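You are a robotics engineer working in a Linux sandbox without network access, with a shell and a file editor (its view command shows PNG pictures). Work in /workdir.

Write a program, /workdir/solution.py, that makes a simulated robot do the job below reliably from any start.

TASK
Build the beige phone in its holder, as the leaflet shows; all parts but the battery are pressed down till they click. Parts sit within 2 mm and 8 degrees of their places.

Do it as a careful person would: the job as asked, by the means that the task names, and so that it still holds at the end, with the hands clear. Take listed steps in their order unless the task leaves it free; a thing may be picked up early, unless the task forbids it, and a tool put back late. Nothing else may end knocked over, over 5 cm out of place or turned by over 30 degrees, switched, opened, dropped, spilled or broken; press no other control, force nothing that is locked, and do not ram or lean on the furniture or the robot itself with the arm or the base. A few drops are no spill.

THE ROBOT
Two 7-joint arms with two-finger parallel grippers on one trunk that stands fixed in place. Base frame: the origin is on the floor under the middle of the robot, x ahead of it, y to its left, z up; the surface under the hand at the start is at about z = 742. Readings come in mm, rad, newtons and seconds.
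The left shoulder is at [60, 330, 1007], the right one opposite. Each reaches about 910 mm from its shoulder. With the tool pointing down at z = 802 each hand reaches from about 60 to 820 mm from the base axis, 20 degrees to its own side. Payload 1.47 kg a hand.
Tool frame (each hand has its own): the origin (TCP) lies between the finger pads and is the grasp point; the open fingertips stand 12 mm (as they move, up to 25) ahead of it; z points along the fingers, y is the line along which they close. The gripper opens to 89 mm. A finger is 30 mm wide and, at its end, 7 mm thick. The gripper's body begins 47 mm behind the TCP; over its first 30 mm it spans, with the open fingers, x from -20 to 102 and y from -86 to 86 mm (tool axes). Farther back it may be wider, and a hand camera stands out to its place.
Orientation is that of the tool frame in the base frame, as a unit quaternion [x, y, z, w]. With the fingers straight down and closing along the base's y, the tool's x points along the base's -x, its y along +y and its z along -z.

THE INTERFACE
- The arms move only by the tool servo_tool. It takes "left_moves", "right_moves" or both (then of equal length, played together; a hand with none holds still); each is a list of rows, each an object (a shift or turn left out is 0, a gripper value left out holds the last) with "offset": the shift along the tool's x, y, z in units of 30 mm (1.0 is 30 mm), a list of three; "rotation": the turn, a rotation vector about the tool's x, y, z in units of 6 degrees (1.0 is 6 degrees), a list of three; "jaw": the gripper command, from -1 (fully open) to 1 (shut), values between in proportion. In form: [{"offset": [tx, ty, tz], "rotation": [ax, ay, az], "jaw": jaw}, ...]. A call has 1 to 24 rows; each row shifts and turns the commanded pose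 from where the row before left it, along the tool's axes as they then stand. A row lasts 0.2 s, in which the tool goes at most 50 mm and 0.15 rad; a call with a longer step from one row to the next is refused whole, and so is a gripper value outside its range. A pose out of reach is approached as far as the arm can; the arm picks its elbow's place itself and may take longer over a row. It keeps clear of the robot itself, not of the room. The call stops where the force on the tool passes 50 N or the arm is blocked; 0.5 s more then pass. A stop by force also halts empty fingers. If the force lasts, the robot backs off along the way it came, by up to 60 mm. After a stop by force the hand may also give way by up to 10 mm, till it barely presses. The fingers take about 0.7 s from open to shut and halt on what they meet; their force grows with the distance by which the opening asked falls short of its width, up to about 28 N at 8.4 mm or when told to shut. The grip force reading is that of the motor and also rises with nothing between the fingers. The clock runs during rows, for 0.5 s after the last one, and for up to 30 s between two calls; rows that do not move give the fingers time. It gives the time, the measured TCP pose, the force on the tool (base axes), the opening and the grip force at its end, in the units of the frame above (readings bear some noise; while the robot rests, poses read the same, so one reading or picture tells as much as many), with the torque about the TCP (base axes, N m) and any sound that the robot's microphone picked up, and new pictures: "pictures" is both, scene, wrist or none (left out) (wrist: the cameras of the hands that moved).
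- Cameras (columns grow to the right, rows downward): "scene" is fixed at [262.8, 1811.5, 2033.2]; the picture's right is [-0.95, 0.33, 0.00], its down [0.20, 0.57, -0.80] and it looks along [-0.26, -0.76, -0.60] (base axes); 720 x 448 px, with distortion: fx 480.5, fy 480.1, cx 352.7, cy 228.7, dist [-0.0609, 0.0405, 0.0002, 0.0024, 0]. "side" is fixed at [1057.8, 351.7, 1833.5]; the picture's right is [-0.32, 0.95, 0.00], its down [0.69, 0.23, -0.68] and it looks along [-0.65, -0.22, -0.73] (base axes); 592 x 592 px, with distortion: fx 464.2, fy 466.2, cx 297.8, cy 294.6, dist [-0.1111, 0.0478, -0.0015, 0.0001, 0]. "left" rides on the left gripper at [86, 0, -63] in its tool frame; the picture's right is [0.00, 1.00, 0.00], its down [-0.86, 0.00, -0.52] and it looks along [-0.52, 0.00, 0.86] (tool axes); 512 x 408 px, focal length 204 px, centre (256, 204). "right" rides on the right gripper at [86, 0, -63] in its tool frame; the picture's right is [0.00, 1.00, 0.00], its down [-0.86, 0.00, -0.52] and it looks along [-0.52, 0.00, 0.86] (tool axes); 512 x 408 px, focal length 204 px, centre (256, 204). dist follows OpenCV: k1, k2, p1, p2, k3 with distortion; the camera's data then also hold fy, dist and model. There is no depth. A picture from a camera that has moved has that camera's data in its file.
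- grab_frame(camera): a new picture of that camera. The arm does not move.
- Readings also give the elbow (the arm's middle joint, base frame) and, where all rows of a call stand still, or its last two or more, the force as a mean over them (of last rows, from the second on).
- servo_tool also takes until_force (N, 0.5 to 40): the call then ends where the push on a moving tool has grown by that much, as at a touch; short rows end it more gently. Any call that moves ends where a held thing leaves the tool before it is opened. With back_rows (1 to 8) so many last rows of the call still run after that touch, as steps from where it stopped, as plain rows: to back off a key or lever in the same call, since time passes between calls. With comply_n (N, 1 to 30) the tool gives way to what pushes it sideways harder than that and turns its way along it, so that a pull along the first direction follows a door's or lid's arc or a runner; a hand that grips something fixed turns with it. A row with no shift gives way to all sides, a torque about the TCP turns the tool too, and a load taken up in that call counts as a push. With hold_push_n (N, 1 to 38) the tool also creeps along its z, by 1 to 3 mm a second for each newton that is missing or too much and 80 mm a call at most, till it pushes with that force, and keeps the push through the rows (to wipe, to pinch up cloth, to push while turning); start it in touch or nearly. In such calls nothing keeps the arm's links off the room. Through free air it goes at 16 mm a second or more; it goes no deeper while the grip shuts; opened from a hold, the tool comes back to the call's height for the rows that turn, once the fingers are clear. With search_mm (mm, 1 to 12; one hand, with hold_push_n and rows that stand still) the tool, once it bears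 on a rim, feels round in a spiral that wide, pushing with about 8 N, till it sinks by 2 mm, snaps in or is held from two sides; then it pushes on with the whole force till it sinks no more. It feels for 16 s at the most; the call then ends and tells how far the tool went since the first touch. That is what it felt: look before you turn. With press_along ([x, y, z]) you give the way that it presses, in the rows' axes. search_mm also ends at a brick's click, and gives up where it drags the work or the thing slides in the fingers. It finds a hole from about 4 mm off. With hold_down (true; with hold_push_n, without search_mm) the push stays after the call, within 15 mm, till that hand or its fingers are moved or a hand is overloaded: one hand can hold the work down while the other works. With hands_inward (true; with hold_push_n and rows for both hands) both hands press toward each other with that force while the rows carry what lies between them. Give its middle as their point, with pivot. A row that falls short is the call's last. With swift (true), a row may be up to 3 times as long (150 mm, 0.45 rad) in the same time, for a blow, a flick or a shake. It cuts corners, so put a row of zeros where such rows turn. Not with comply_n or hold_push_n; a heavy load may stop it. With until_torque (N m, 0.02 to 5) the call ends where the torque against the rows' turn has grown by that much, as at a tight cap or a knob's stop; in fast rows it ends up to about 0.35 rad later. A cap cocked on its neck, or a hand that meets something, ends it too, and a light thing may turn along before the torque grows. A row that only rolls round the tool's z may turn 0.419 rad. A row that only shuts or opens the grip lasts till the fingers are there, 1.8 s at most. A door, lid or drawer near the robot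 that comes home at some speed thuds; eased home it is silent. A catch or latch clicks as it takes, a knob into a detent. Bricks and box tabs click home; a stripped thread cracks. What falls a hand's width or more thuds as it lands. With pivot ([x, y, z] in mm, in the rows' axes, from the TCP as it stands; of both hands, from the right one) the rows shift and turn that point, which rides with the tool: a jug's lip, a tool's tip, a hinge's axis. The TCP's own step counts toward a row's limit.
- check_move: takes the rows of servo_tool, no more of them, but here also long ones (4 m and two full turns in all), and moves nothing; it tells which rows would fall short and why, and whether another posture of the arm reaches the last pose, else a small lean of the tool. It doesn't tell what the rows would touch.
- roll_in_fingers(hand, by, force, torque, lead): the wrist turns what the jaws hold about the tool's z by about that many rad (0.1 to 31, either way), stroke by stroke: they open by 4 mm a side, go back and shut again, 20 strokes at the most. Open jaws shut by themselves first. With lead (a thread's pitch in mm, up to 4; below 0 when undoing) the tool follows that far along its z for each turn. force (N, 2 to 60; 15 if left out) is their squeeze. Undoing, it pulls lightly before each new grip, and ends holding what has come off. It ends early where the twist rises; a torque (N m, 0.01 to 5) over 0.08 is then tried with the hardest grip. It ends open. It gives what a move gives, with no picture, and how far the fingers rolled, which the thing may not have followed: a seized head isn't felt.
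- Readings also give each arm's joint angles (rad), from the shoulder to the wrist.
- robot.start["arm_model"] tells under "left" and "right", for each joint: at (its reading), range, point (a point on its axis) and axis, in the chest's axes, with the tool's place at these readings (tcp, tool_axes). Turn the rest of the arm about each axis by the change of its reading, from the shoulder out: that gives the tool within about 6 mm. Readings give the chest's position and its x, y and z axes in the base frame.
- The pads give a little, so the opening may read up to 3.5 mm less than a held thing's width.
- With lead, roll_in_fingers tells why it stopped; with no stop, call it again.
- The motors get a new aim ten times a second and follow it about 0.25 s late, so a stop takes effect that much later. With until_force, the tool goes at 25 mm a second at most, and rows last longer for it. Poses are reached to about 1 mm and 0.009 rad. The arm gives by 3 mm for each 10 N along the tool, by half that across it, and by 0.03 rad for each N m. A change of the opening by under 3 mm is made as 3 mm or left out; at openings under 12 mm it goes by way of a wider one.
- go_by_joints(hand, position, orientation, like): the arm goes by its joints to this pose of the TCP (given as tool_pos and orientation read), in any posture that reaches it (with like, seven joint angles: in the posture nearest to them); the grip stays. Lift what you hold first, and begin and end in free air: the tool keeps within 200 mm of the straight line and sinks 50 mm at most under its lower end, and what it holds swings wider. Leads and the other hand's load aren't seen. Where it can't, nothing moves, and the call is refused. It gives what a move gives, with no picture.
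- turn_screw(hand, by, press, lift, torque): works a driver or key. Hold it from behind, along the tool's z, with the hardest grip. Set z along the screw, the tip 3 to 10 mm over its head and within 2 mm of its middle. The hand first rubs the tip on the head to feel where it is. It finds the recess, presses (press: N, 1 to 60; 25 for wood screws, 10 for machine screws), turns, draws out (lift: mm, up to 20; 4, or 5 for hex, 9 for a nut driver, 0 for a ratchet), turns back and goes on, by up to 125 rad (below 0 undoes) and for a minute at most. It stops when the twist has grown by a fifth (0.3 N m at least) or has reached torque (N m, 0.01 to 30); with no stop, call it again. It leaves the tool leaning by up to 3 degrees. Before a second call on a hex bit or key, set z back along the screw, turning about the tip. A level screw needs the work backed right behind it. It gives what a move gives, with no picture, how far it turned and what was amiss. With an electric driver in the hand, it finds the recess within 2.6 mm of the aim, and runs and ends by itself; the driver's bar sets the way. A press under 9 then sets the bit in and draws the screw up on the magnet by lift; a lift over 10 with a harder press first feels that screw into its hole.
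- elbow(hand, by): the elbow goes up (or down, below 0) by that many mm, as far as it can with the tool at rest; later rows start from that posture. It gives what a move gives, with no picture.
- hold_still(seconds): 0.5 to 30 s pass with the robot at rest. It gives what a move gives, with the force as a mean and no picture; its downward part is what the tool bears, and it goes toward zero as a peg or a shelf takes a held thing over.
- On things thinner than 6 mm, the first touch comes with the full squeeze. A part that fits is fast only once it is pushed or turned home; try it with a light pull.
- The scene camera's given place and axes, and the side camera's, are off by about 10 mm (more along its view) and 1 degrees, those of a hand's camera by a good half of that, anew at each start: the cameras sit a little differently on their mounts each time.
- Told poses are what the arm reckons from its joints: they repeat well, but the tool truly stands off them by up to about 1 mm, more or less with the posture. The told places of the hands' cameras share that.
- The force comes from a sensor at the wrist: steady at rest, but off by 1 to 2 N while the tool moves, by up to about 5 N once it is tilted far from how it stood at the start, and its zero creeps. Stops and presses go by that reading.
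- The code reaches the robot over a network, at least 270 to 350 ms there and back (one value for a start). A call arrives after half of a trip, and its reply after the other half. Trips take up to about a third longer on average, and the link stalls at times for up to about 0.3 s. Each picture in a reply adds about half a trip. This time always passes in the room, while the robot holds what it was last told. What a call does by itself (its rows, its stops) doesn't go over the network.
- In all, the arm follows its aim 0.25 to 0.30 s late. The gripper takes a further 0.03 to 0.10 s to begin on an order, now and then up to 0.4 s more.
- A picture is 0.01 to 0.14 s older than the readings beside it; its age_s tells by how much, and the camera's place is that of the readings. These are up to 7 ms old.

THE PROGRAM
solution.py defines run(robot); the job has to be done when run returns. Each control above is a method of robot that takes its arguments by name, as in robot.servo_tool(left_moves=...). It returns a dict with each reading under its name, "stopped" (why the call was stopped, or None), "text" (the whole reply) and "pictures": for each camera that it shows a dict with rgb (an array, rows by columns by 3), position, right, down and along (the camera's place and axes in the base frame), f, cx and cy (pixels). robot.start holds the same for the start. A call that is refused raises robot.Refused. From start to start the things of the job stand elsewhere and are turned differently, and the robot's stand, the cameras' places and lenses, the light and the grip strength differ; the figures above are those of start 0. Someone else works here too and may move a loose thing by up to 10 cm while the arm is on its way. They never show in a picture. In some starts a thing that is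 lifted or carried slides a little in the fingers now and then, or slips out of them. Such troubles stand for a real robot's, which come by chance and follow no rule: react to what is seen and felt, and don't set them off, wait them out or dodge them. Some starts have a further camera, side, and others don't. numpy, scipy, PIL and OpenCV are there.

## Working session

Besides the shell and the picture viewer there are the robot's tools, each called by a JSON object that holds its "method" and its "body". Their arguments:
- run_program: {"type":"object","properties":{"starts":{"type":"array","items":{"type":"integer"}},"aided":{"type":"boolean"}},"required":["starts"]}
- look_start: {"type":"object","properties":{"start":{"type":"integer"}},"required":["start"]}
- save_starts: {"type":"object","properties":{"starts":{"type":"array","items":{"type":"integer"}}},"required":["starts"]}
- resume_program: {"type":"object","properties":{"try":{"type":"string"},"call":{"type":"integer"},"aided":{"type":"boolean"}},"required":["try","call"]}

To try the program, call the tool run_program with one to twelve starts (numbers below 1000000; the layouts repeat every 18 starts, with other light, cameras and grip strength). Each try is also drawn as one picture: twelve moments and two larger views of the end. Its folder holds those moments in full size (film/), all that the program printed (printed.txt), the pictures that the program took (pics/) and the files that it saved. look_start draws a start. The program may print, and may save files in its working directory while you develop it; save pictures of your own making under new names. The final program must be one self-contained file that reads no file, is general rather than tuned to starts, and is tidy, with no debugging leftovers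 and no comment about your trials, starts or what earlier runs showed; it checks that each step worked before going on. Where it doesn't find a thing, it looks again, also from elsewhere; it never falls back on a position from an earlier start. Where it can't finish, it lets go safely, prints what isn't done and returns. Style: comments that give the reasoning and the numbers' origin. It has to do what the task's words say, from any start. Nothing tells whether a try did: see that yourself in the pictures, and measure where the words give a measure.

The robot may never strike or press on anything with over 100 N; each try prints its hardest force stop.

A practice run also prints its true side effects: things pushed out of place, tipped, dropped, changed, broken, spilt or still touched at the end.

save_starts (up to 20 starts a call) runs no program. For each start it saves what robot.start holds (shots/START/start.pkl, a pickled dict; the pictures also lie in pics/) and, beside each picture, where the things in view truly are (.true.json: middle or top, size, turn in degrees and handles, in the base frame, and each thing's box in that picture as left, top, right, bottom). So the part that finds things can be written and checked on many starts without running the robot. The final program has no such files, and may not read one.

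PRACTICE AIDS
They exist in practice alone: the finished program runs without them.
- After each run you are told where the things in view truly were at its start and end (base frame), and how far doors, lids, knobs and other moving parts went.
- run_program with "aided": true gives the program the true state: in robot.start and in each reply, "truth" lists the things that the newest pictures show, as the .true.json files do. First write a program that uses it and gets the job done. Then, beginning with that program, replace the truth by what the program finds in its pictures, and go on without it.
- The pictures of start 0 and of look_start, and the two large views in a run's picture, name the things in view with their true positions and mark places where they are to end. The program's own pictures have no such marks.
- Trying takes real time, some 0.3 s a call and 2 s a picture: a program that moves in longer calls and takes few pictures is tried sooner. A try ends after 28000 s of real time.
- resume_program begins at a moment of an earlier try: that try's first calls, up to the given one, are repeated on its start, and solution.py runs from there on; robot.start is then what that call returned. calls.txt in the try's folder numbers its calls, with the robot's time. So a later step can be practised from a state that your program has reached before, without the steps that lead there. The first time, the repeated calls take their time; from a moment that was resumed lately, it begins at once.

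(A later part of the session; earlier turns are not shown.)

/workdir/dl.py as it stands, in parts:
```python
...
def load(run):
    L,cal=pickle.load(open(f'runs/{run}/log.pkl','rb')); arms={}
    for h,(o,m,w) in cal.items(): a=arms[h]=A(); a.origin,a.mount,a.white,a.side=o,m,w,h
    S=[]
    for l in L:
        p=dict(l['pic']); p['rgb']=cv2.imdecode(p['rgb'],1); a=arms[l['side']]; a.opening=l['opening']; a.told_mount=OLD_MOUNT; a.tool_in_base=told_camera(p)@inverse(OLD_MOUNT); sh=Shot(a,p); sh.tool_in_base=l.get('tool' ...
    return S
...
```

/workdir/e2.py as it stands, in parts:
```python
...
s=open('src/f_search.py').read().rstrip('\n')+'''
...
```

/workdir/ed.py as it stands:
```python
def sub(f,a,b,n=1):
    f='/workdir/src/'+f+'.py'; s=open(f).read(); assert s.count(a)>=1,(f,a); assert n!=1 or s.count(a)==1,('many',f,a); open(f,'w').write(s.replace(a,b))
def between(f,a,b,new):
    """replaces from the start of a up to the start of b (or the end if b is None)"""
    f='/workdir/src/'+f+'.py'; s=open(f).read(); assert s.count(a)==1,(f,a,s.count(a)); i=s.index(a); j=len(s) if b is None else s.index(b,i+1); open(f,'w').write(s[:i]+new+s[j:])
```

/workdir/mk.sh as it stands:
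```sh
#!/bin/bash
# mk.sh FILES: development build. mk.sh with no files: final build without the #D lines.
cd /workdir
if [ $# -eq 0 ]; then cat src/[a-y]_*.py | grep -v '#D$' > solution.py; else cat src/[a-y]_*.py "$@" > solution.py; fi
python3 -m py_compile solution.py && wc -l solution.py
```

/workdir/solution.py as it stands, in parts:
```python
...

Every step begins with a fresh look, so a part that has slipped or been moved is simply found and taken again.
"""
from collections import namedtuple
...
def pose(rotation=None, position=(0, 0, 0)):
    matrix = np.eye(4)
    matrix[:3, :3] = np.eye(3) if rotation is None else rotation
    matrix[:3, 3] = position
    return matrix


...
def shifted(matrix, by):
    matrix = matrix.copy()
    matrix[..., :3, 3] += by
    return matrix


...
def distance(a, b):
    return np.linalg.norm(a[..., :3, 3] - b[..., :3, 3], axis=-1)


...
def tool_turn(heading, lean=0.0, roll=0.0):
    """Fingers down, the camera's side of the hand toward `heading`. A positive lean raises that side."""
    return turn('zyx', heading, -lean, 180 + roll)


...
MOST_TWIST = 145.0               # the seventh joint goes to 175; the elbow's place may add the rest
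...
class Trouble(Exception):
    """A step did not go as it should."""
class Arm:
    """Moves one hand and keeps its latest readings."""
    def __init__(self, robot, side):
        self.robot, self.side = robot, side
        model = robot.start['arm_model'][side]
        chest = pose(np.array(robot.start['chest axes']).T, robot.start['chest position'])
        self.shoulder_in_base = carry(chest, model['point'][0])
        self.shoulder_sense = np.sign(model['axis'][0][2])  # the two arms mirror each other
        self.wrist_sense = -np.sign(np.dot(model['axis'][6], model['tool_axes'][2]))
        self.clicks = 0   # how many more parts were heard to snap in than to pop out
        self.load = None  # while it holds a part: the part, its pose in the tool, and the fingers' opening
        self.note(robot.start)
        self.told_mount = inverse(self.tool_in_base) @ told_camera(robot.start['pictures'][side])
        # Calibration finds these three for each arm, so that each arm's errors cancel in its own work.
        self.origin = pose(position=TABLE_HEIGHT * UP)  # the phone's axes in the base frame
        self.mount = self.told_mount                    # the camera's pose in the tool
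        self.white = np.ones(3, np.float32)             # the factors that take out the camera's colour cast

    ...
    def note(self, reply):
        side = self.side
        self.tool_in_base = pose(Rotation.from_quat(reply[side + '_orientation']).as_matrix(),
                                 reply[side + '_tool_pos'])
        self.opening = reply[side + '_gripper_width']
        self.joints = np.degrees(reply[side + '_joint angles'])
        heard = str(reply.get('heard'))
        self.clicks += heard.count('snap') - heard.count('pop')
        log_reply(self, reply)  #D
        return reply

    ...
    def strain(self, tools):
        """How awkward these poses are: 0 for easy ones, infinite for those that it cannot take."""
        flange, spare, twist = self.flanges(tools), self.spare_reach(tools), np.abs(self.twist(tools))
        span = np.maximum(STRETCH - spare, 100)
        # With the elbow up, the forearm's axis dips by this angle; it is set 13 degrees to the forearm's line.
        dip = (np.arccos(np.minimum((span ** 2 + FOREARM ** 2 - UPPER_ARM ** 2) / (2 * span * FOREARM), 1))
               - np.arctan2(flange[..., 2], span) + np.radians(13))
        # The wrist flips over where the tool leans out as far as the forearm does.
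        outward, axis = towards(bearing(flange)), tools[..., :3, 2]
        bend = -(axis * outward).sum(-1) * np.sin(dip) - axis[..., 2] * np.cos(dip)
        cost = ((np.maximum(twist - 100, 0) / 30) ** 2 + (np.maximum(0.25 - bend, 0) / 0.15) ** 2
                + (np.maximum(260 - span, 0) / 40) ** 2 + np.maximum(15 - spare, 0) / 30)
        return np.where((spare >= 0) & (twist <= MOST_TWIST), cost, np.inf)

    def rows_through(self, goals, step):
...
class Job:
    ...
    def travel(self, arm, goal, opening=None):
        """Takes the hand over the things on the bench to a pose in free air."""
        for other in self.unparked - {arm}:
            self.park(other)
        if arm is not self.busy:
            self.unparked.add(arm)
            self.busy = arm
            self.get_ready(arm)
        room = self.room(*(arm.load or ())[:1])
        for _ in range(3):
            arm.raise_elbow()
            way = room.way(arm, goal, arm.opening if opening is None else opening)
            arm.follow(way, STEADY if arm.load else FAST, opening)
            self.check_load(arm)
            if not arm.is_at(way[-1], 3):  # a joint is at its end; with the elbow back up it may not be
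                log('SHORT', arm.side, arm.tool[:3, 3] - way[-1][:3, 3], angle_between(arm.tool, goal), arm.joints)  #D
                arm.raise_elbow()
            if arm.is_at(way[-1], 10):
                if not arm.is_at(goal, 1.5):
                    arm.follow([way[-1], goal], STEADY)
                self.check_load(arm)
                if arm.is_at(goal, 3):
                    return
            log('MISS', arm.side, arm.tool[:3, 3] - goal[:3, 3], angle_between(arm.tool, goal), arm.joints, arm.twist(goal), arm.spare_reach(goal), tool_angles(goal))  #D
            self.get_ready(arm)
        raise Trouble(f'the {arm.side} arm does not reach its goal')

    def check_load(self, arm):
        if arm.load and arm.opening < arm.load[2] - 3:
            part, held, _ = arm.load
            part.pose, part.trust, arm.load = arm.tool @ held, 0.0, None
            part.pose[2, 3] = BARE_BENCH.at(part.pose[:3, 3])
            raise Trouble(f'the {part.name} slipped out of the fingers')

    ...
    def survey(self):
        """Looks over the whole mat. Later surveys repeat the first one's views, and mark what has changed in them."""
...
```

```bash
cd /workdir && grep -h "MISS\|SHORT\|TROUBLE" runs/03*/out.txt runs/02[79]*/out.txt | cut -c1-230 | head -60
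```

```text
   789 #401 TROUBLE the fingers did not close on the vibration motor as they should
  1084 #525 TROUBLE the fingers did not close on the vibration motor as they should
  1367 #644 TROUBLE the vibration motor is not to be found
  1597 #742 TROUBLE the fingers did not close on the vibration motor as they should
  1899 #868 TROUBLE the vibration motor is not to be found
   917 #462 TROUBLE the fingers did not close on the flex cable as they should
  1042 #525 SHORT left [2.1 3.1 1.5] 0.42 [ 18.6  15.9 -11.6 130.5   5.6  33.9 -12.6]
   432 #196 TROUBLE the fingers did not close on the front camera as they should
   629 #302 SHORT left [-0.4  0.6  3.2] 0.62 [ 25.5  60.6   7.7  53.2  -6.8  66.  -62.6]
   659 #313 TROUBLE the fingers met something over the main camera
  1119 #550 SHORT right [-1.9  0.5  2.3] 0.53 [ 23.4  31.6  -6.1 101.3   4.8  47.1   9.8]
  1415 #696 TROUBLE the camera window slipped out of the fingers
  1745 #870 TROUBLE the camera window slipped out of the fingers
  1771 #882 TROUBLE the fingers did not close on the camera window as they should
  1801 #897 TROUBLE the camera window slipped out of the fingers
  1832 #912 TROUBLE the camera window slipped out of the fingers
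  1864 #926 TROUBLE the fingers did not close on the camera window as they should
  2055 #1024 TROUBLE the camera window slipped out of the fingers
  2081 #1037 TROUBLE the fingers did not close on the camera window as they should
  2112 #1052 TROUBLE the camera window slipped out of the fingers
  1319 #590 SHORT left [ 1.6  2.6 -1.1] 0.44 [  9.4  13.4  -4.9 135.7  20.1  24.8 -58.4]
   555 #256 TROUBLE the port board slipped out of the fingers
   631 #289 TROUBLE the port board slipped out of the fingers
  1347 #619 SHORT left [-2.7 -1.4  0.6] 0.27 [ 31.8  47.4 -23.8  82.3  21.5  55.   67.5]
  1063 #532 TROUBLE the fingers met something over the lower cover
  1065 #533 SHORT left [-41.6   9.3   1.5] 65.1 [ 88.6  45.4  -5.5  95.5 -49.7  84.1 144.4]
  1065 #533 MISS left [-41.6   9.3  11.2] 65.1 [ 88.6  45.4  -5.5  95.5 -49.7  84.1 144.4] 111.76 199.94 [180.   0.  -0.]
  1089 #542 MISS left [ 0.8 -0.5  3.2] 0.44 [ 88.5  48.4  -4.9  93.9 -50.7  85.3 145.9] 118.85 118.89 [169.1  66.   -0. ]
  1102 #547 MISS left [-0.6  0.3  4.4] 0.39 [ 85.5  48.   -1.2  94.1 -53.1  86.6 146.7] 118.85 118.89 [169.1  66.   -0. ]
  1115 #552 MISS left [-0.   0.3  5.5] 0.2 [ 84.6  47.9  -0.1  93.9 -53.5  87.2 147.1] 118.85 118.89 [169.1  66.   -0. ]
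  1120 #554 TROUBLE the left arm does not reach its goal
  1145 #563 MISS left [-0.2  0.4  4.8] 0.46 [112.2  54.5 -35.   96.2 -30.4  73.1 133.8] 118.65 119.78 [168.8  66.   -0. ]
  1158 #568 MISS left [-0.4  0.9  4.5] 0.42 [ 85.1  48.   -0.7  94.  -53.6  86.9 146.9] 118.65 119.78 [168.8  66.   -0. ]
  1177 #577 TROUBLE the fingers met something over the lower cover
  1179 #578 SHORT left [-41.6   8.1  -0.3] 63.37 [ 83.5  44.4   0.5  96.  -52.1  85.1 145.7]
  1179 #578 MISS left [-41.6   8.1   9.4] 63.37 [ 83.5  44.4   0.5  96.  -52.1  85.1 145.7] 111.74 199.85 [180.   0.  -0.]
  1203 #587 MISS left [ 0.5 -1.1  4.1] 0.15 [ 88.3  47.9  -4.6  94.4 -50.8  85.1 145.8] 118.76 119.4 [168.9  66.   -0. ]
  1217 #592 MISS left [-0.   0.6  3.5] 0.15 [ 85.2  48.   -0.9  93.9 -53.   86.6 146.6] 118.76 119.4 [168.9  66.   -0. ]
  1230 #597 MISS left [-0.1 -0.9  3.6] 0.31 [ 84.5  48.1   0.2  93.9 -53.7  87.4 147.3] 118.76 119.4 [168.9  66.   -0. ]
  1235 #599 TROUBLE the left arm does not reach its goal
  1728 #846 TROUBLE there is no way to grip the camera window
   440 #194 TROUBLE the fingers did not close on the front camera as they should
  1043 #497 TROUBLE the fingers did not close on the flex cable as they should
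   393 #176 TROUBLE the fingers met something over the port board
  1316 #627 SHORT left [-0.6  1.3  3.3] 0.28 [ 23.   63.5   3.8  51.3  -0.6  50.4 -10.7]
  1264 #633 TROUBLE the camera window slipped out of the fingers
   947 #454 TROUBLE the battery slipped out of the fingers
   270 #107 SHORT left [-2.9 -0.2  1.2] 0.45 [ 27.5  47.6   8.9  76.4  -8.   56.3 -17.3]
  1192 #591 SHORT left [1.7 2.2 1.2] 0.52 [21.7 47.1 -4.  82.4  3.3 35.7  1.5]
  1341 #664 TROUBLE the fingers did not close on the camera window as they should
   949 #447 MISS left [-2.1  1.7  1.7] 0.26 [  7.6  57.1  11.2  61.1 -10.4  62.5 -36.3] -40.81 24.68 [80.  0. -0.]
   318 #140 TROUBLE the main board slipped out of the fingers
   593 #279 TROUBLE the fingers did not close on the main camera as they should
  1470 #721 TROUBLE the camera window slipped out of the fingers
  1324 #664 MISS left [ 2.3  1.7 -1.9] 0.2 [ 47.   57.9 -36.9  83.6 -20.1  18.5  75.6] 51.26 77.8 [160.  45.  -0.]
   170 #74 SHORT left [ 2.2  1.6 -1.2] 0.31 [  5.4  41.    0.2  90.2   9.8  41.5 -46.5]
    76 #26 SHORT right [ 0.6 -0.6  3. ] 0.39 [  9.2  33.7  17.1 103.2  22.3  33.8 -79.1]
    82 #29 SHORT right [0.6 1.4 4.8] 0.24 [44.7 32.2 -7.3 98.3  5.3 50.   1.2]
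    87 #32 SHORT right [1.  2.6 2.9] 0.32 [ 37.4  32.6 -10.3  98.2   7.1  49.8  -9.4]
    93 #35 SHORT right [-1.1  1.8  3.6] 0.35 [ 74.2  42.9 -36.3  95.8   0.2  40.1  73.4]
```

```bash
cd /workdir && ls runs/032_start108 | head; sed -n 525,560p runs/032_start108/calls.txt | cut -c1-260; grep -n "" runs/032_start108/out.txt | sed -n '/#52[0-9] /,/#62[0-9] /p' | cut -c1-200 | head -70
```

```text
calls.txt
film
film.png
log.pkl
out.txt
pics
printed.txt
solution.py
states.pkl
525 1044.7 s servo_tool
526 1052.1 s servo_tool
527 1055.9 s servo_tool
528 1057.2 s servo_tool
529 1058.2 s servo_tool
530 1059.3 s servo_tool
531 1061.5 s servo_tool
532 1063.0 s servo_tool
533 1064.8 s servo_tool
534 1065.9 s servo_tool
535 1069.8 s go_by_joints
536 1073.2 s servo_tool
537 1074.3 s servo_tool
538 1078.5 s servo_tool
539 1079.7 s servo_tool
540 1080.8 s servo_tool
541 1087.8 s servo_tool
542 1089.0 s servo_tool
543 1090.2 s servo_tool
544 1094.0 s go_by_joints
545 1099.7 s servo_tool
546 1100.9 s servo_tool
547 1102.2 s servo_tool
548 1103.4 s servo_tool
549 1107.3 s go_by_joints
550 1112.9 s servo_tool
551 1114.2 s servo_tool
552 1115.4 s servo_tool
553 1116.6 s servo_tool
554 1120.5 s go_by_joints
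555 1123.3 s servo_tool
556 1124.6 s servo_tool
557 1125.6 s servo_tool
558 1129.9 s servo_tool
559 1131.2 s servo_tool
560 1132.2 s servo_tool
233:  1034 #520 close lower cover [206.9 -98.4   5.7] -11 t180 score 6.2  exp 1.9 other 4.8 mark [4.85, 6.22]
234:  1045 #525 close lower cover [206.7 -98.3   5.7] -11 t180 score 7.1  exp 7.1 other 5.6 mark [7.12, 5.37]
235:  1045 #525 direct inf detour 6.98
236:  1045 #525 MOVE lower cover left cost 6.98 w 1 pick [169.  66.  -0.] put [ -0. -39.  -0.] tw 119 -58 tip [ -0.6 -11.5  -8.7] goal [193.5 -95.   23.6] 75
237:  1063 #532 TROUBLE the fingers met something over the lower cover
238:  1063 #532 STATE lower cover
239:  1065 #533 SHORT left [-41.6   9.3   1.5] 65.1 [ 88.6  45.4  -5.5  95.5 -49.7  84.1 144.4]
240:  1065 #533 MISS left [-41.6   9.3  11.2] 65.1 [ 88.6  45.4  -5.5  95.5 -49.7  84.1 144.4] 111.76 199.94 [180.   0.  -0.]
241:  1070 #535 unwind left [ 37.   6.  -0. 124.   0.  50.   0.]
242:  1081 #540 close lower cover [206.7 -98.2   5.7] -11 t180 score 7.3  exp 7.3 other 5.5 mark [7.28, 5.55]
243:  1081 #540 direct inf detour 7.98
244:  1081 #540 MOVE lower cover left cost 7.98 w 1 pick [169.  66.  -0.] put [ -0. -39.  -0.] tw 119 -58 tip [ -0.6 -11.5  -8.7] goal [193.5 -95.   23.6] 75
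245:  1089 #542 MISS left [ 0.8 -0.5  3.2] 0.44 [ 88.5  48.4  -4.9  93.9 -50.7  85.3 145.9] 118.85 118.89 [169.1  66.   -0. ]
246:  1094 #544 unwind left [ 37.   6.  -0. 125.   0.  49.  -0.]
247:  1102 #547 MISS left [-0.6  0.3  4.4] 0.39 [ 85.5  48.   -1.2  94.1 -53.1  86.6 146.7] 118.85 118.89 [169.1  66.   -0. ]
248:  1107 #549 unwind left [ 34.   6.   3. 124.  -1.  49.   1.]
249:  1115 #552 MISS left [-0.   0.3  5.5] 0.2 [ 84.6  47.9  -0.1  93.9 -53.5  87.2 147.1] 118.85 118.89 [169.1  66.   -0. ]
250:  1120 #554 unwind left [ 35.   6.   2. 125.   0.  49.  -0.]
251:  1120 #554 TROUBLE the left arm does not reach its goal
252:  1120 #554 STATE lower cover
253:  1132 #560 close lower cover [206.6 -98.1   5.7] -11 t180 score 7.3  exp 7.3 other 5.6 mark [7.32, 5.62]
254:  1132 #560 direct inf detour 8.98
255:  1132 #560 MOVE lower cover left cost 8.98 w 1 pick [169.  66.  -0.] put [ -0. -39.  -0.] tw 119 -58 tip [ -0.6 -11.5  -8.7] goal [193.5 -95.   23.6] 75
256:  1145 #563 MISS left [-0.2  0.4  4.8] 0.46 [112.2  54.5 -35.   96.2 -30.4  73.1 133.8] 118.65 119.78 [168.8  66.   -0. ]
257:  1150 #565 unwind left [ 40.   6.  -3. 125.   1.  49.  -0.]
258:  1158 #568 MISS left [-0.4  0.9  4.5] 0.42 [ 85.1  48.   -0.7  94.  -53.6  86.9 146.9] 118.65 119.78 [168.8  66.   -0. ]
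259:  1163 #570 unwind left [ 34.   6.   3. 124.  -0.  50.   0.]
260:  1177 #577 TROUBLE the fingers met something over the lower cover
261:  1177 #577 STATE lower cover
262:  1179 #578 SHORT left [-41.6   8.1  -0.3] 63.37 [ 83.5  44.4   0.5  96.  -52.1  85.1 145.7]
263:  1179 #578 MISS left [-41.6   8.1   9.4] 63.37 [ 83.5  44.4   0.5  96.  -52.1  85.1 145.7] 111.74 199.85 [180.   0.  -0.]
264:  1184 #580 unwind left [ 36.   6.   1. 125.  -0.  49.   0.]
265:  1195 #585 close lower cover [206.7 -98.3   5.9] -11 t180 score 7.2  exp 7.2 other 5.4 mark [7.16, 4.95]
266:  1195 #585 direct inf detour 9.96
267:  1195 #585 MOVE lower cover left cost 9.96 w 1 pick [169.  66.  -0.] put [ -0. -39.  -0.] tw 119 -58 tip [ -0.6 -11.5  -8.7] goal [193.5 -95.   23.6] 75
268:  1203 #587 MISS left [ 0.5 -1.1  4.1] 0.15 [ 88.3  47.9  -4.6  94.4 -50.8  85.1 145.8] 118.76 119.4 [168.9  66.   -0. ]
269:  1208 #589 unwind left [ 37.   6.  -1. 124.   0.  50.   0.]
270:  1217 #592 MISS left [-0.   0.6  3.5] 0.15 [ 85.2  48.   -0.9  93.9 -53.   86.6 146.6] 118.76 119.4 [168.9  66.   -0. ]
271:  1222 #594 unwind left [ 35.   6.   1. 124.   0.  50.  -0.]
272:  1230 #597 MISS left [-0.1 -0.9  3.6] 0.31 [ 84.5  48.1   0.2  93.9 -53.7  87.4 147.3] 118.76 119.4 [168.9  66.   -0. ]
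273:  1235 #599 unwind left [ 34.   6.   2. 125.  -0.  49.   0.]
274:  1235 #599 TROUBLE the left arm does not reach its goal
275:  1235 #599 STATE lower cover
276:  1247 #605 close lower cover [207.  -97.9   5.7] -11 t180 score 7.4  exp 7.4 other 5.9 mark [7.42, 5.89]
277:  1247 #605 direct inf detour 12.53
278:  1247 #605 others [inf, inf, inf, inf, inf, inf, 0.2, 0.2, 0.2, 0.2, inf, inf, 0.2, 0.2]
279:  1247 #605 MOVE lower cover left cost 9.22 w 1 pick [144.  -0.  -0.] put [ 0. -0. -0.] tw 68 -79 tip [  0.  -11.5   5. ] goal [175. -95.   6.] 180
280:  1259 #612   grip lower cover miss [ 0.2 -0.2 -1. ] width 0.8 / 1
281:  1271 #618   touch off [175.4 -32.8 -20. ] spare 3.5 depth 4.0
282:  1271 #618   down lower cover 
283:  1274 #620 STATE lower cover
```

```bash
cd /workdir && cp -r src src_032 && cat > /tmp/e.py <<'EOF'
import sys; sys.path.insert(0,'/workdir')
from ed import *
sub('b_arm', """        self.load = None  # while it holds a part: the part, its pose in the tool, and the fingers' opening
""", """        self.load = None  # while it holds a part: the part, its pose in the tool, and the fingers' opening
        self.unreached = []  # poses that it was sent to in vain
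""")
sub('b_arm', """        heard = str(reply.get('heard'))
""", """        self.emptied = 'left the tool' in str(reply.get('stopped'))
        heard = str(reply.get('heard'))
""")
sub('b_arm', """        return np.where((spare >= 0) & (twist <= MOST_TWIST), cost, np.inf)
""", """        for goal in self.unreached:  # the axes' products add up to 2.8 at a turn of 26 degrees
            cost = cost + 4 * ((distance(tools, goal) < 40) & ((tools * goal)[..., :3, :3].sum((-2, -1)) > 2.8))
        return np.where((spare >= 0) & (twist <= MOST_TWIST), cost, np.inf)
""")
sub('h_job', """        raise Trouble(f'the {arm.side} arm does not reach its goal')
""", """        arm.unreached.append(goal)
        raise Trouble(f'the {arm.side} arm does not reach its goal')
""")
sub('h_job', """        if arm.load and arm.opening < arm.load[2] - 3:
""", """        if arm.load and (arm.emptied or arm.opening < arm.load[2] - 3):
""")
sub('a_geom', """Every step begins with a fresh look, so a part that has slipped or been moved is simply found and taken again.
""", """Every step begins with a fresh look, so a part that has slipped or been moved is simply found and taken again: first
near where it was, then wherever the bench has changed since the survey.
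""")
EOF
python3 /tmp/e.py && ./mk.sh && python3 unused.py; awk 'length>120' solution.py; grep -n -i "log(\|log_\|debug\|start [0-9]\|trial\|run [0-9]" solution.py; cat src/f_zframe.py
```

```text
2117 solution.py
def run
arg heed view
arg heed pixels
arg heed points
undefined set()
paints unused []
585:    return np.log(np.asarray(rgb, np.float32) + 10) @ mix.T
590:PAINT_PEAKS = -np.log(PAINT_SPREADS.prod(1)) - 2.6
694:        green = np.log(small[..., 1] + 1) * mat
695:        mean = (green.sum() + np.log(125)) / (mat.sum() + 1)
1179:    profile = np.log(np.maximum(sample(grey, pixels, cv2.INTER_CUBIC), 0) + 10)
1547:        # The fingertips trail, and start 4 mm behind whatever of the part is high enough to meet them.
# ---------------------------------------------------------------------------------------------
# Finding the phone's frame, and calibrating a hand's camera on the edges of its pockets
# ---------------------------------------------------------------------------------------------
POCKET_PLAY = 0.6  # a pocket is this much wider than its part
# The middle, width and length of each pocket, as measured on the frame.
POCKETS = [(9, 46, 44, 31), (1.5, -63, 24, 18), (14.5, 69.5, 16, 8), (-5.5, 69.5, 8, 8), (-24, 65, 14, 14),
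           (-24, 44.5, 11, 11), (-17, -65, 7, 14), (-27.5, -59.5, 9, 9), (23.2, -61.5, 14, 17), (-0.5, -11, 58, 76)]


def clear_of_hand(shot):
    """1 for the pixels that the hand does not hide, else 0."""
    depth = draw(shot, [(hand_shape(shot.opening), shot.tool)])[1]
    return cv2.resize((depth > 1000).astype(np.uint8), shot.rgb.shape[1::-1], interpolation=cv2.INTER_NEAREST)


def find_mat(shots):
    """The middle of the largest blue patch at table height in front of the robot, or None."""
    grid = level_grid((600, 0), 600, 5.0, 0.0)
    blue = np.zeros(grid.shape[:2], np.uint8)
    for shot in shots:
        blue |= sample(is_mat_blue(shot.rgb).astype(np.uint8), shot.pixels(grid))
    count, labels, stats, _ = cv2.connectedComponentsWithStats(blue)
    if count < 2 or stats[1:, cv2.CC_STAT_AREA].max() < 800:  # an eighth of the mat
        return None
    patch = grid[labels == 1 + stats[1:, cv2.CC_STAT_AREA].argmax()]
    return cv2.minAreaRect(patch[:, :2].astype(np.float32))[0]


def match_frame(shot, near, half, turns, scales):
    """Slides a drawing of the frame over the shot, seen from above. Returns the best score, pose and scale."""
    grid = level_grid(near, half + 110, 1.0, RIM)
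    # The least of the three colours is high on the grey frame, and low on the black holder and the blue mat.
    view = sample(shot.rgb.min(2).astype(np.float32) * clear_of_hand(shot), shot.pixels(grid))
    drawing = np.zeros((441, 441), np.float32)  # two pixels a millimetre
    for (x, y, width, length), shade in [((0, 0, 71, 154), 1.0)] + [(pocket, 0.6) for pocket in POCKETS]:
        drawing[round(220 + 2 * y - length):round(221 + 2 * y + length),
                round(220 + 2 * x - width):round(221 + 2 * x + width)] = shade
    drawing = cv2.GaussianBlur(drawing, (0, 0), 1.5)

    def detail(image):
        return image - 0.8 * cv2.GaussianBlur(image, (0, 0), 6)

    grain = np.indices(view.shape).sum(0) % 2  # keeps the correlation defined where nothing is in view
    view, best = detail(view + grain.astype(np.float32)), (-1.0, None, 1.0)
    for angle, scale in zip(*combinations(turns, scales)):
        warp = cv2.getRotationMatrix2D((220, 220), -float(angle), scale / 2)
        warp[:, 2] -= 110
        scores = cv2.matchTemplate(view, detail(cv2.warpAffine(drawing, warp, (221, 221))), cv2.TM_CCOEFF_NORMED)
        row, column = np.unravel_index(scores.argmax(), scores.shape)
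        if scores[row, column] > best[0]:
            best = (scores[row, column], pose(turn('z', angle), grid[row + 110, column + 110] * (1, 1, 0)), scale)
    return best


def pocket_edges():
    """Points on the pockets' upper edges, and at each the direction to the brighter rim."""
    points, normals = [], []
    for pocket in np.array(POCKETS):
        middle, half = pocket[:2], (pocket[2:] + POCKET_PLAY) / 2
        for normal in np.array([(1, 0), (-1, 0), (0, 1), (0, -1)]):
            along = normal[::-1]
            length = abs(along @ half) - 1.5
            for offset in np.linspace(-length, length, int(length) + 1):
                points.append([*(middle + normal * half + along * offset), RIM])
                normals.append([*normal, 0])
    return np.array(points), np.array(normals, float)


def find_edges(shot, points, normals, reach):
    """Looks across each edge, `reach` mm either way, for the steepest rise in brightness.

    Returns which edges were in view, which were found, and their pixels."""
    step, span = 0.1, 8
    offsets = np.arange(-reach - step * span / 2, reach + step * span / 2 + 0.01, step)
    pixels = shot.pixels(points[:, None] + normals[:, None] * offsets[:, None])
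    grey = cv2.cvtColor(shot.rgb, cv2.COLOR_RGB2GRAY).astype(np.float32)
    profile = np.log(np.maximum(sample(grey, pixels, cv2.INTER_CUBIC), 0) + 10)
    rise = profile[:, span:] - profile[:, :-span]
    best = rise.argmax(1)
    in_view = sample(cv2.erode(clear_of_hand(shot), np.ones((9, 9), np.uint8)), pixels).min(1) > 0
    found = in_view & (rise.max(1) > 0.05) & (best > 0) & (best < rise.shape[1] - 1)
    return in_view, found, pixels[np.arange(len(points)), best + span // 2]


def fit_frame(arm, shots, matches=None):
    """Fits the arm's camera mount and origin to the pockets' edges. Returns the share that agree to 0.5 mm.

    The origin keeps its height: it cannot be told from the camera's, and is set by touch.
    `matches` give a first guess."""
    points, normals = pocket_edges()
    first_origin, first_mount = arm.origin, arm.mount

    def apply(values):
        arm.mount = first_mount @ pose(turn('xyz', *values[3:6]), values[:3])
        arm.origin = first_origin @ pose(turn('z', values[8]), (*values[6:8], 0))

    def misses():
        return np.concatenate([((shot.on_level(pixels[found], RIM) - points[found]) * normals[found]).sum(1)
                               for shot, (_, found, pixels) in zip(shots, edges)])

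    def residuals(values):
        apply(values)
        # Weak pulls toward the first guess settle what these shots leave open.
        return np.r_[misses(), values[:3] / 10, values[3:6]]

    values = np.zeros(9)
    if matches:
        every = np.ones(len(points), bool)
        edges = [(every, every, shot.pixels(carry(frame, points * (scale, scale, 1))))
                 for shot, (_, frame, scale) in zip(shots, matches)]
    else:
        edges = [find_edges(shot, points, normals, 1.0) for shot in shots]
    for reach in (2.5, 1.5, 1.0, 1.0) if matches else (1.0, 1.0):
        values = least_squares(residuals, values, loss='soft_l1', f_scale=reach / 5).x
        apply(values)
        edges = [find_edges(shot, points, normals, reach) for shot in shots]
    log('cal', arm.side, values, np.median(np.abs(misses())))  #D
    return (np.abs(misses()) < 0.5).sum() / max(sum(in_view.sum() for in_view, _, _ in edges), 100)


def white_balance(shots):
    """The factors for red, green and blue that make the frame grey."""
    colours = np.concatenate([
        shot.rgb[::2, ::2][draw(shot, [(BENCH, np.eye(4)), (hand_shape(shot.opening), shot.tool)])[0]
                           == PAINT_NAMES.index('frame')] for shot in shots]).astype(np.float32)
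    return np.median(colours[:, 1:2] / np.maximum(colours, 1), 0)
```

```bash
cd /workdir && export OMP_NUM_THREADS=1 OPENBLAS_NUM_THREADS=1 && ./mk.sh dev.py && timeout 500 python3 fake.py 5 2>&1 | tail -5; ./mk.sh && cp solution.py final_033.py && python3 - <<'EOF'
import importlib.util, numpy as np, pickle
spec=importlib.util.spec_from_file_location('s','solution.py'); s=importlib.util.module_from_spec(spec); spec.loader.exec_module(s)
class R: pass
r=R(); r.start=pickle.load(open('shots/0/start.pkl','rb'))
a=s.Arm(r,'left')
T=s.pose(s.tool_turn(0),(400,200,50))
print(a.strain(T), a.strain(np.array([T,s.shifted(T,(60,0,0))])))
a.unreached.append(T)
print(a.strain(T), a.strain(np.array([T,s.shifted(T,(60,0,0))])))
EOF
```

```text
2224 solution.py
  5
  main board [228.  16.  -0.] y25 t0: P5 [0s]
  front camera [141.  90.   5.] y-97 t180: M9 M2 P1 [1s]
  earpiece [108. -47.   4.] y164 t90: M3 P2 [0s]
  flex cable [-89. -42.   2.] y8 t8: P8 [0s]
2117 solution.py
0.0 [0. 0.]
4.0 [4. 0.]
```

{"method": "run_program", "body": {"starts": [126,129,130,131,132,133,134,135]}}

```text
start 126: the program ran to its end; ended at 1337 s after 657 calls; force stops 0; side effects: none; picture: runs/033_start126/film.png
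truly, at the start (base frame, mm): new battery middle [667.0, -7.0, 752.0], turned -135.0 degrees; new main board middle [420.0, -141.0, 744.0], turned -147.0 degrees; port board middle [379.0, -113.0, 744.0], turned -146.0 degrees; earpiece middle [425.0, 46.0, 745.0], turned -134.0 degrees; front camera middle [428.0, 4.0, 745.0], turned 138.0 degrees; main camera middle [497.0, -86.0, 746.0], turned 157.0 degrees; wide camera middle [374.0, 46.0, 745.0], turned 168.0 degrees; headphone socket middle [357.0, -11.0, 752.0], turned -135.0 degrees; speaker box middle [390.0, 128.0, 745.0], turned -124.0 degrees; flex cable middle [530.0, 88.0, 745.0], turned -138.0 degrees; upper cover middle [545.0, 277.0, 745.0], turned -28.0 degrees; lower cover middle [298.0, -83.0, 747.0], turned -74.0 degrees; back shell middle [674.0, 104.0, 751.0], turned 45.0 degrees; camera window middle [432.0, 108.0, 749.0], turned -135.0 degrees; charger board middle [689.0, 315.0, 757.0], turned -135.0 degrees; contact frame middle [753.0, 251.0, 748.0], turned -135.0 degrees
truly, at the end (base frame, mm): new battery middle [519.0, -9.0, 768.0], turned -135.0 degrees; new main board middle [552.0, -56.0, 768.0], turned -135.0 degrees; port board middle [480.0, 26.0, 768.0], turned -135.0 degrees; main camera middle [589.0, -47.0, 769.0], turned -136.0 degrees; speaker box middle [466.0, 9.0, 768.0], turned -135.0 degrees; flex cable middle [516.0, -12.0, 770.0], turned -137.0 degrees; upper cover middle [557.0, -61.0, 770.0], turned -135.0 degrees; lower cover middle [482.0, 27.0, 770.0], turned -135.0 degrees; back shell middle [527.0, -18.0, 775.0], turned -135.0 degrees; camera window middle [581.0, -40.0, 776.0], turned -133.0 degrees; charger board middle [689.0, 315.0, 757.0],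 turned -135.0 degrees

start 129: the program ran to its end; ended at 1443 s after 702 calls; force stops 0; side effects: none; picture: runs/033_start129/film.png
truly, at the start (base frame, mm): new battery middle [766.0, 105.0, 752.0], turned -139.0 degrees; new main board middle [678.0, -73.0, 744.0], turned -100.0 degrees; port board middle [532.0, -43.0, 744.0], turned -147.0 degrees; earpiece middle [581.0, -26.0, 745.0], turned -162.0 degrees; main camera middle [623.0, 22.0, 749.0], turned -117.0 degrees; wide camera middle [411.0, 137.0, 745.0], turned 172.0 degrees; headphone socket middle [463.0, 96.0, 752.0], turned -135.0 degrees; speaker box middle [598.0, 217.0, 745.0], turned -160.0 degrees; flex cable middle [592.0, 291.0, 746.0], turned -114.0 degrees; upper cover middle [699.0, 299.0, 745.0], turned -20.0 degrees; lower cover middle [460.0, 32.0, 743.0], turned 121.0 degrees; back shell middle [862.0, 191.0, 751.0], turned -134.0 degrees; camera window middle [515.0, 169.0, 749.0], turned -131.0 degrees; charger board middle [795.0, 421.0, 757.0], turned -135.0 degrees; leaflet middle [852.0, -111.0, 873.0], turned -134.0 degrees
truly, at the end (base frame, mm): new battery middle [625.0, 97.0, 768.0], turned -135.0 degrees; new main board middle [658.0, 50.0, 768.0], turned -135.0 degrees; flex cable middle [622.0, 94.0, 770.0], turned -135.0 degrees; upper cover middle [663.0, 45.0, 770.0], turned -135.0 degrees; lower cover middle [588.0, 133.0, 770.0], turned -135.0 degrees; back shell middle [633.0, 89.0, 775.0], turned -135.0 degrees; camera window middle [687.0, 66.0, 776.0], turned -134.0 degrees

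start 130: the program ran to its end; ended at 1384 s after 680 calls; force stops 0; side effects: none; picture: runs/033_start130/film.png
truly, at the start (base frame, mm): new battery middle [666.0, -1.0, 752.0], turned -140.0 degrees; new main board middle [378.0, -180.0, 748.0], turned -101.0 degrees; port board middle [532.0, -183.0, 744.0], turned -146.0 degrees; earpiece middle [452.0, -52.0, 745.0], turned -160.0 degrees; main camera middle [592.0, 36.0, 746.0], turned -173.0 degrees; wide camera middle [534.0, 151.0, 745.0], turned 33.0 degrees; headphone socket middle [357.0, -11.0, 752.0], turned -135.0 degrees; vibration motor middle [306.0, -38.0, 744.0], turned -141.0 degrees; speaker box middle [375.0, 28.0, 745.0], turned -109.0 degrees; flex cable middle [527.0, 221.0, 744.0], turned 57.0 degrees; upper cover middle [363.0, 108.0, 744.0], turned 127.0 degrees; lower cover middle [351.0, -115.0, 747.0], turned -152.0 degrees; back shell middle [678.0, 152.0, 751.0], turned -118.0 degrees; camera window middle [438.0, 113.0, 751.0], turned -135.0 degrees; leaflet middle [744.0, -263.0, 873.0], turned -130.0 degrees; charger board middle [689.0, 315.0, 757.0], turned -135.0 degrees
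truly, at the end (base frame, mm): new battery middle [519.0, -10.0, 768.0], turned -135.0 degrees; new main board middle [552.0, -56.0, 768.0], turned -135.0 degrees; flex cable middle [516.0, -12.0, 770.0], turned 45.0 degrees; upper cover middle [557.0, -61.0, 770.0], turned -135.0 degrees; lower cover middle [482.0, 27.0, 770.0], turned -135.0 degrees; back shell middle [527.0, -18.0, 775.0], turned -135.0 degrees; camera window middle [581.0, -40.0, 776.0], turned -135.0 degrees; charger board middle [689.0, 315.0, 757.0], turned -135.0 degrees

start 131: the program ran to its end; ended at 1490 s after 732 calls; force stops 0; side effects: none; picture: runs/033_start131/film.png
truly, at the start (base frame, mm): new battery middle [803.0, 62.0, 752.0], turned -135.0 degrees; new main board middle [518.0, -119.0, 744.0], turned -110.0 degrees; port board middle [640.0, -81.0, 751.0], turned -135.0 degrees; speaker box middle [528.0, 181.0, 745.0], turned -130.0 degrees; flex cable middle [700.0, 146.0, 747.0], turned 53.0 degrees; upper cover middle [721.0, 357.0, 745.0], turned -27.0 degrees; lower cover middle [705.0, 264.0, 743.0], turned 9.0 degrees; back shell middle [829.0, 182.0, 751.0], turned -143.0 degrees; camera window middle [643.0, 234.0, 751.0], turned -142.0 degrees
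truly, at the end (base frame, mm): new battery middle [660.0, 61.0, 768.0], turned -135.0 degrees; flex cable middle [657.0, 58.0, 770.0], turned 48.0 degrees; upper cover middle [699.0, 10.0, 770.0], turned -135.0 degrees; lower cover middle [624.0, 98.0, 770.0], turned -135.0 degrees; back shell middle [668.0, 53.0, 775.0], turned -135.0 degrees; camera window middle [723.0, 31.0, 776.0], turned -137.0 degrees

start 132: the program ran to its end; ended at 1473 s after 746 calls; force stops 0; side effects: none; picture: runs/033_start132/film.png
truly, at the start (base frame, mm): new battery middle [695.0, 37.0, 752.0], turned -135.0 degrees; new main board middle [514.0, -197.0, 744.0], turned -140.0 degrees; port board middle [449.0, -89.0, 744.0], turned -163.0 degrees; earpiece middle [412.0, -45.0, 745.0], turned -151.0 degrees; front camera middle [524.0, -70.0, 745.0], turned 13.0 degrees; main camera middle [695.0, -94.0, 744.0], turned -135.0 degrees; wide camera middle [400.0, 66.0, 745.0], turned -25.0 degrees; headphone socket middle [392.0, 25.0, 752.0], turned -135.0 degrees; speaker box middle [450.0, 102.0, 749.0], turned -127.0 degrees; flex cable middle [628.0, 133.0, 745.0], turned -139.0 degrees; upper cover middle [638.0, 304.0, 745.0], turned 168.0 degrees; lower cover middle [527.0, 195.0, 747.0], turned -135.0 degrees; back shell middle [730.0, 136.0, 751.0], turned 53.0 degrees; camera window middle [471.0, 146.0, 751.0], turned -140.0 degrees; charger board middle [725.0, 350.0, 757.0], turned -135.0 degrees; contact frame middle [788.0, 287.0, 748.0], turned -135.0 degrees
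truly, at the end (base frame, mm): new battery middle [554.0, 26.0, 768.0], turned -135.0 degrees; new main board middle [588.0, -21.0, 768.0], turned -134.0 degrees; port board middle [516.0, 61.0, 768.0], turned -136.0 degrees; main camera middle [624.0, -11.0, 769.0], turned -45.0 degrees; flex cable middle [551.0, 23.0, 770.0], turned -135.0 degrees; upper cover middle [592.0, -26.0, 770.0], turned -134.0 degrees; lower cover middle [518.0, 62.0, 770.0], turned -135.0 degrees; back shell middle [562.0, 18.0, 775.0], turned -135.0 degrees; camera window middle [617.0, -5.0, 776.0], turned -135.0 degrees

start 133: the program ran to its end; ended at 1559 s after 784 calls; force stops 0; side effects: none; picture: runs/033_start133/film.png
truly, at the start (base frame, mm): new battery middle [767.0, 96.0, 752.0], turned -130.0 degrees; new main board middle [673.0, -87.0, 744.0], turned -113.0 degrees; port board middle [728.0, -39.0, 743.0], turned -115.0 degrees; earpiece middle [506.0, -5.0, 745.0], turned -132.0 degrees; main camera middle [519.0, 255.0, 746.0], turned -28.0 degrees; headphone socket middle [463.0, 96.0, 752.0], turned -135.0 degrees; speaker box middle [534.0, 181.0, 745.0], turned -137.0 degrees; flex cable middle [476.0, -95.0, 745.0], turned 49.0 degrees; upper cover middle [615.0, 356.0, 745.0], turned -48.0 degrees; lower cover middle [599.0, 256.0, 747.0], turned 55.0 degrees; back shell middle [870.0, 175.0, 751.0], turned 40.0 degrees; camera window middle [492.0, 166.0, 747.0], turned -148.0 degrees
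truly, at the end (base frame, mm): new battery middle [625.0, 96.0, 768.0], turned -135.0 degrees; new main board middle [658.0, 50.0, 768.0], turned -135.0 degrees; upper cover middle [663.0, 45.0, 770.0], turned -135.0 degrees; lower cover middle [588.0, 133.0, 770.0], turned -134.0 degrees; back shell middle [633.0, 89.0, 775.0], turned -135.0 degrees; camera window middle [687.0, 66.0, 776.0], turned -135.0 degrees

start 134: the program ran to its end; ended at 1524 s after 734 calls; force stops 0; side effects: none; picture: runs/033_start134/film.png
truly, at the start (base frame, mm): new battery middle [838.0, -39.0, 752.0], turned -135.0 degrees; new main board middle [591.0, -199.0, 744.0], turned -117.0 degrees; port board middle [553.0, -142.0, 744.0], turned -151.0 degrees; earpiece middle [631.0, -167.0, 745.0], turned -137.0 degrees; main camera middle [467.0, -71.0, 746.0], turned -28.0 degrees; wide camera middle [502.0, -101.0, 745.0], turned -116.0 degrees; headphone socket middle [534.0, -46.0, 752.0], turned -135.0 degrees; speaker box middle [607.0, -64.0, 745.0], turned -132.0 degrees; flex cable middle [766.0, 47.0, 745.0], turned -130.0 degrees; upper cover middle [680.0, 188.0, 745.0], turned -133.0 degrees; lower cover middle [474.0, -8.0, 743.0], turned -84.0 degrees; back shell middle [868.0, 95.0, 751.0], turned -154.0 degrees; camera window middle [569.0, 52.0, 748.0], turned -149.0 degrees
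truly, at the end (base frame, mm): new battery middle [696.0, -45.0, 768.0], turned -135.0 degrees; new main board middle [729.0, -92.0, 768.0], turned -135.0 degrees; port board middle [657.0, -9.0, 768.0], turned -135.0 degrees; flex cable middle [693.0, -48.0, 770.0], turned -137.0 degrees; upper cover middle [734.0, -96.0, 770.0], turned -135.0 degrees; lower cover middle [659.0, -8.0, 770.0], turned -137.0 degrees; back shell middle [704.0, -53.0, 775.0], turned -135.0 degrees; camera window middle [758.0, -75.0, 776.0], turned -135.0 degrees

start 135: the program ran to its end; ended at 1382 s after 702 calls; force stops 0; side effects: none; picture: runs/033_start135/film.png
truly, at the start (base frame, mm): new battery middle [731.0, 61.0, 752.0], turned -136.0 degrees; new main board middle [418.0, -76.0, 744.0], turned -126.0 degrees; port board middle [604.0, -113.0, 744.0], turned -113.0 degrees; earpiece middle [531.0, -21.0, 745.0], turned -126.0 degrees; front camera middle [392.0, 28.0, 745.0], turned -106.0 degrees; main camera middle [502.0, 120.0, 746.0], turned 29.0 degrees; headphone socket middle [428.0, 60.0, 752.0], turned -135.0 degrees; speaker box middle [475.0, 32.0, 748.0], turned -134.0 degrees; flex cable middle [619.0, 142.0, 745.0], turned 38.0 degrees; upper cover middle [642.0, 255.0, 745.0], turned 90.0 degrees; lower cover middle [559.0, 245.0, 747.0], turned 144.0 degrees; back shell middle [781.0, 202.0, 751.0], turned -148.0 degrees; camera window middle [488.0, 204.0, 747.0], turned -133.0 degrees; charger board middle [760.0, 386.0, 757.0], turned -135.0 degrees; contact frame middle [824.0, 322.0, 748.0], turned -135.0 degrees
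truly, at the end (base frame, mm): new battery middle [590.0, 61.0, 768.0], turned -135.0 degrees; flex cable middle [587.0, 58.0, 770.0], turned 44.0 degrees; upper cover middle [628.0, 10.0, 770.0], turned -135.0 degrees; lower cover middle [553.0, 98.0, 770.0], turned -135.0 degrees; back shell middle [597.0, 53.0, 775.0], turned -135.0 degrees; camera window middle [652.0, 30.0, 776.0], turned -135.0 degrees
```

```bash
cd /workdir && cmp solution.py final_033.py && for d in runs/033_*; do echo "$d: $(wc -c < $d/printed.txt) $(head -c 300 $d/printed.txt)"; done; ls runs/033_start126 runs/033_start126/film
```

```text
runs/033_start126: 0 
runs/033_start129: 0 
runs/033_start130: 0 
runs/033_start131: 0 
runs/033_start132: 0 
runs/033_start133: 0 
runs/033_start134: 0 
runs/033_start135: 0 
runs/033_start126:
calls.txt
film
film.png
pics
printed.txt
solution.py

runs/033_start126/film:
00_0s.png
01_39s.png
02_93s.png
03_136s.png
04_210s.png
05_321s.png
06_449s.png
07_699s.png
08_818s.png
09_958s.png
10_1188s.png
11_1337s.png
```

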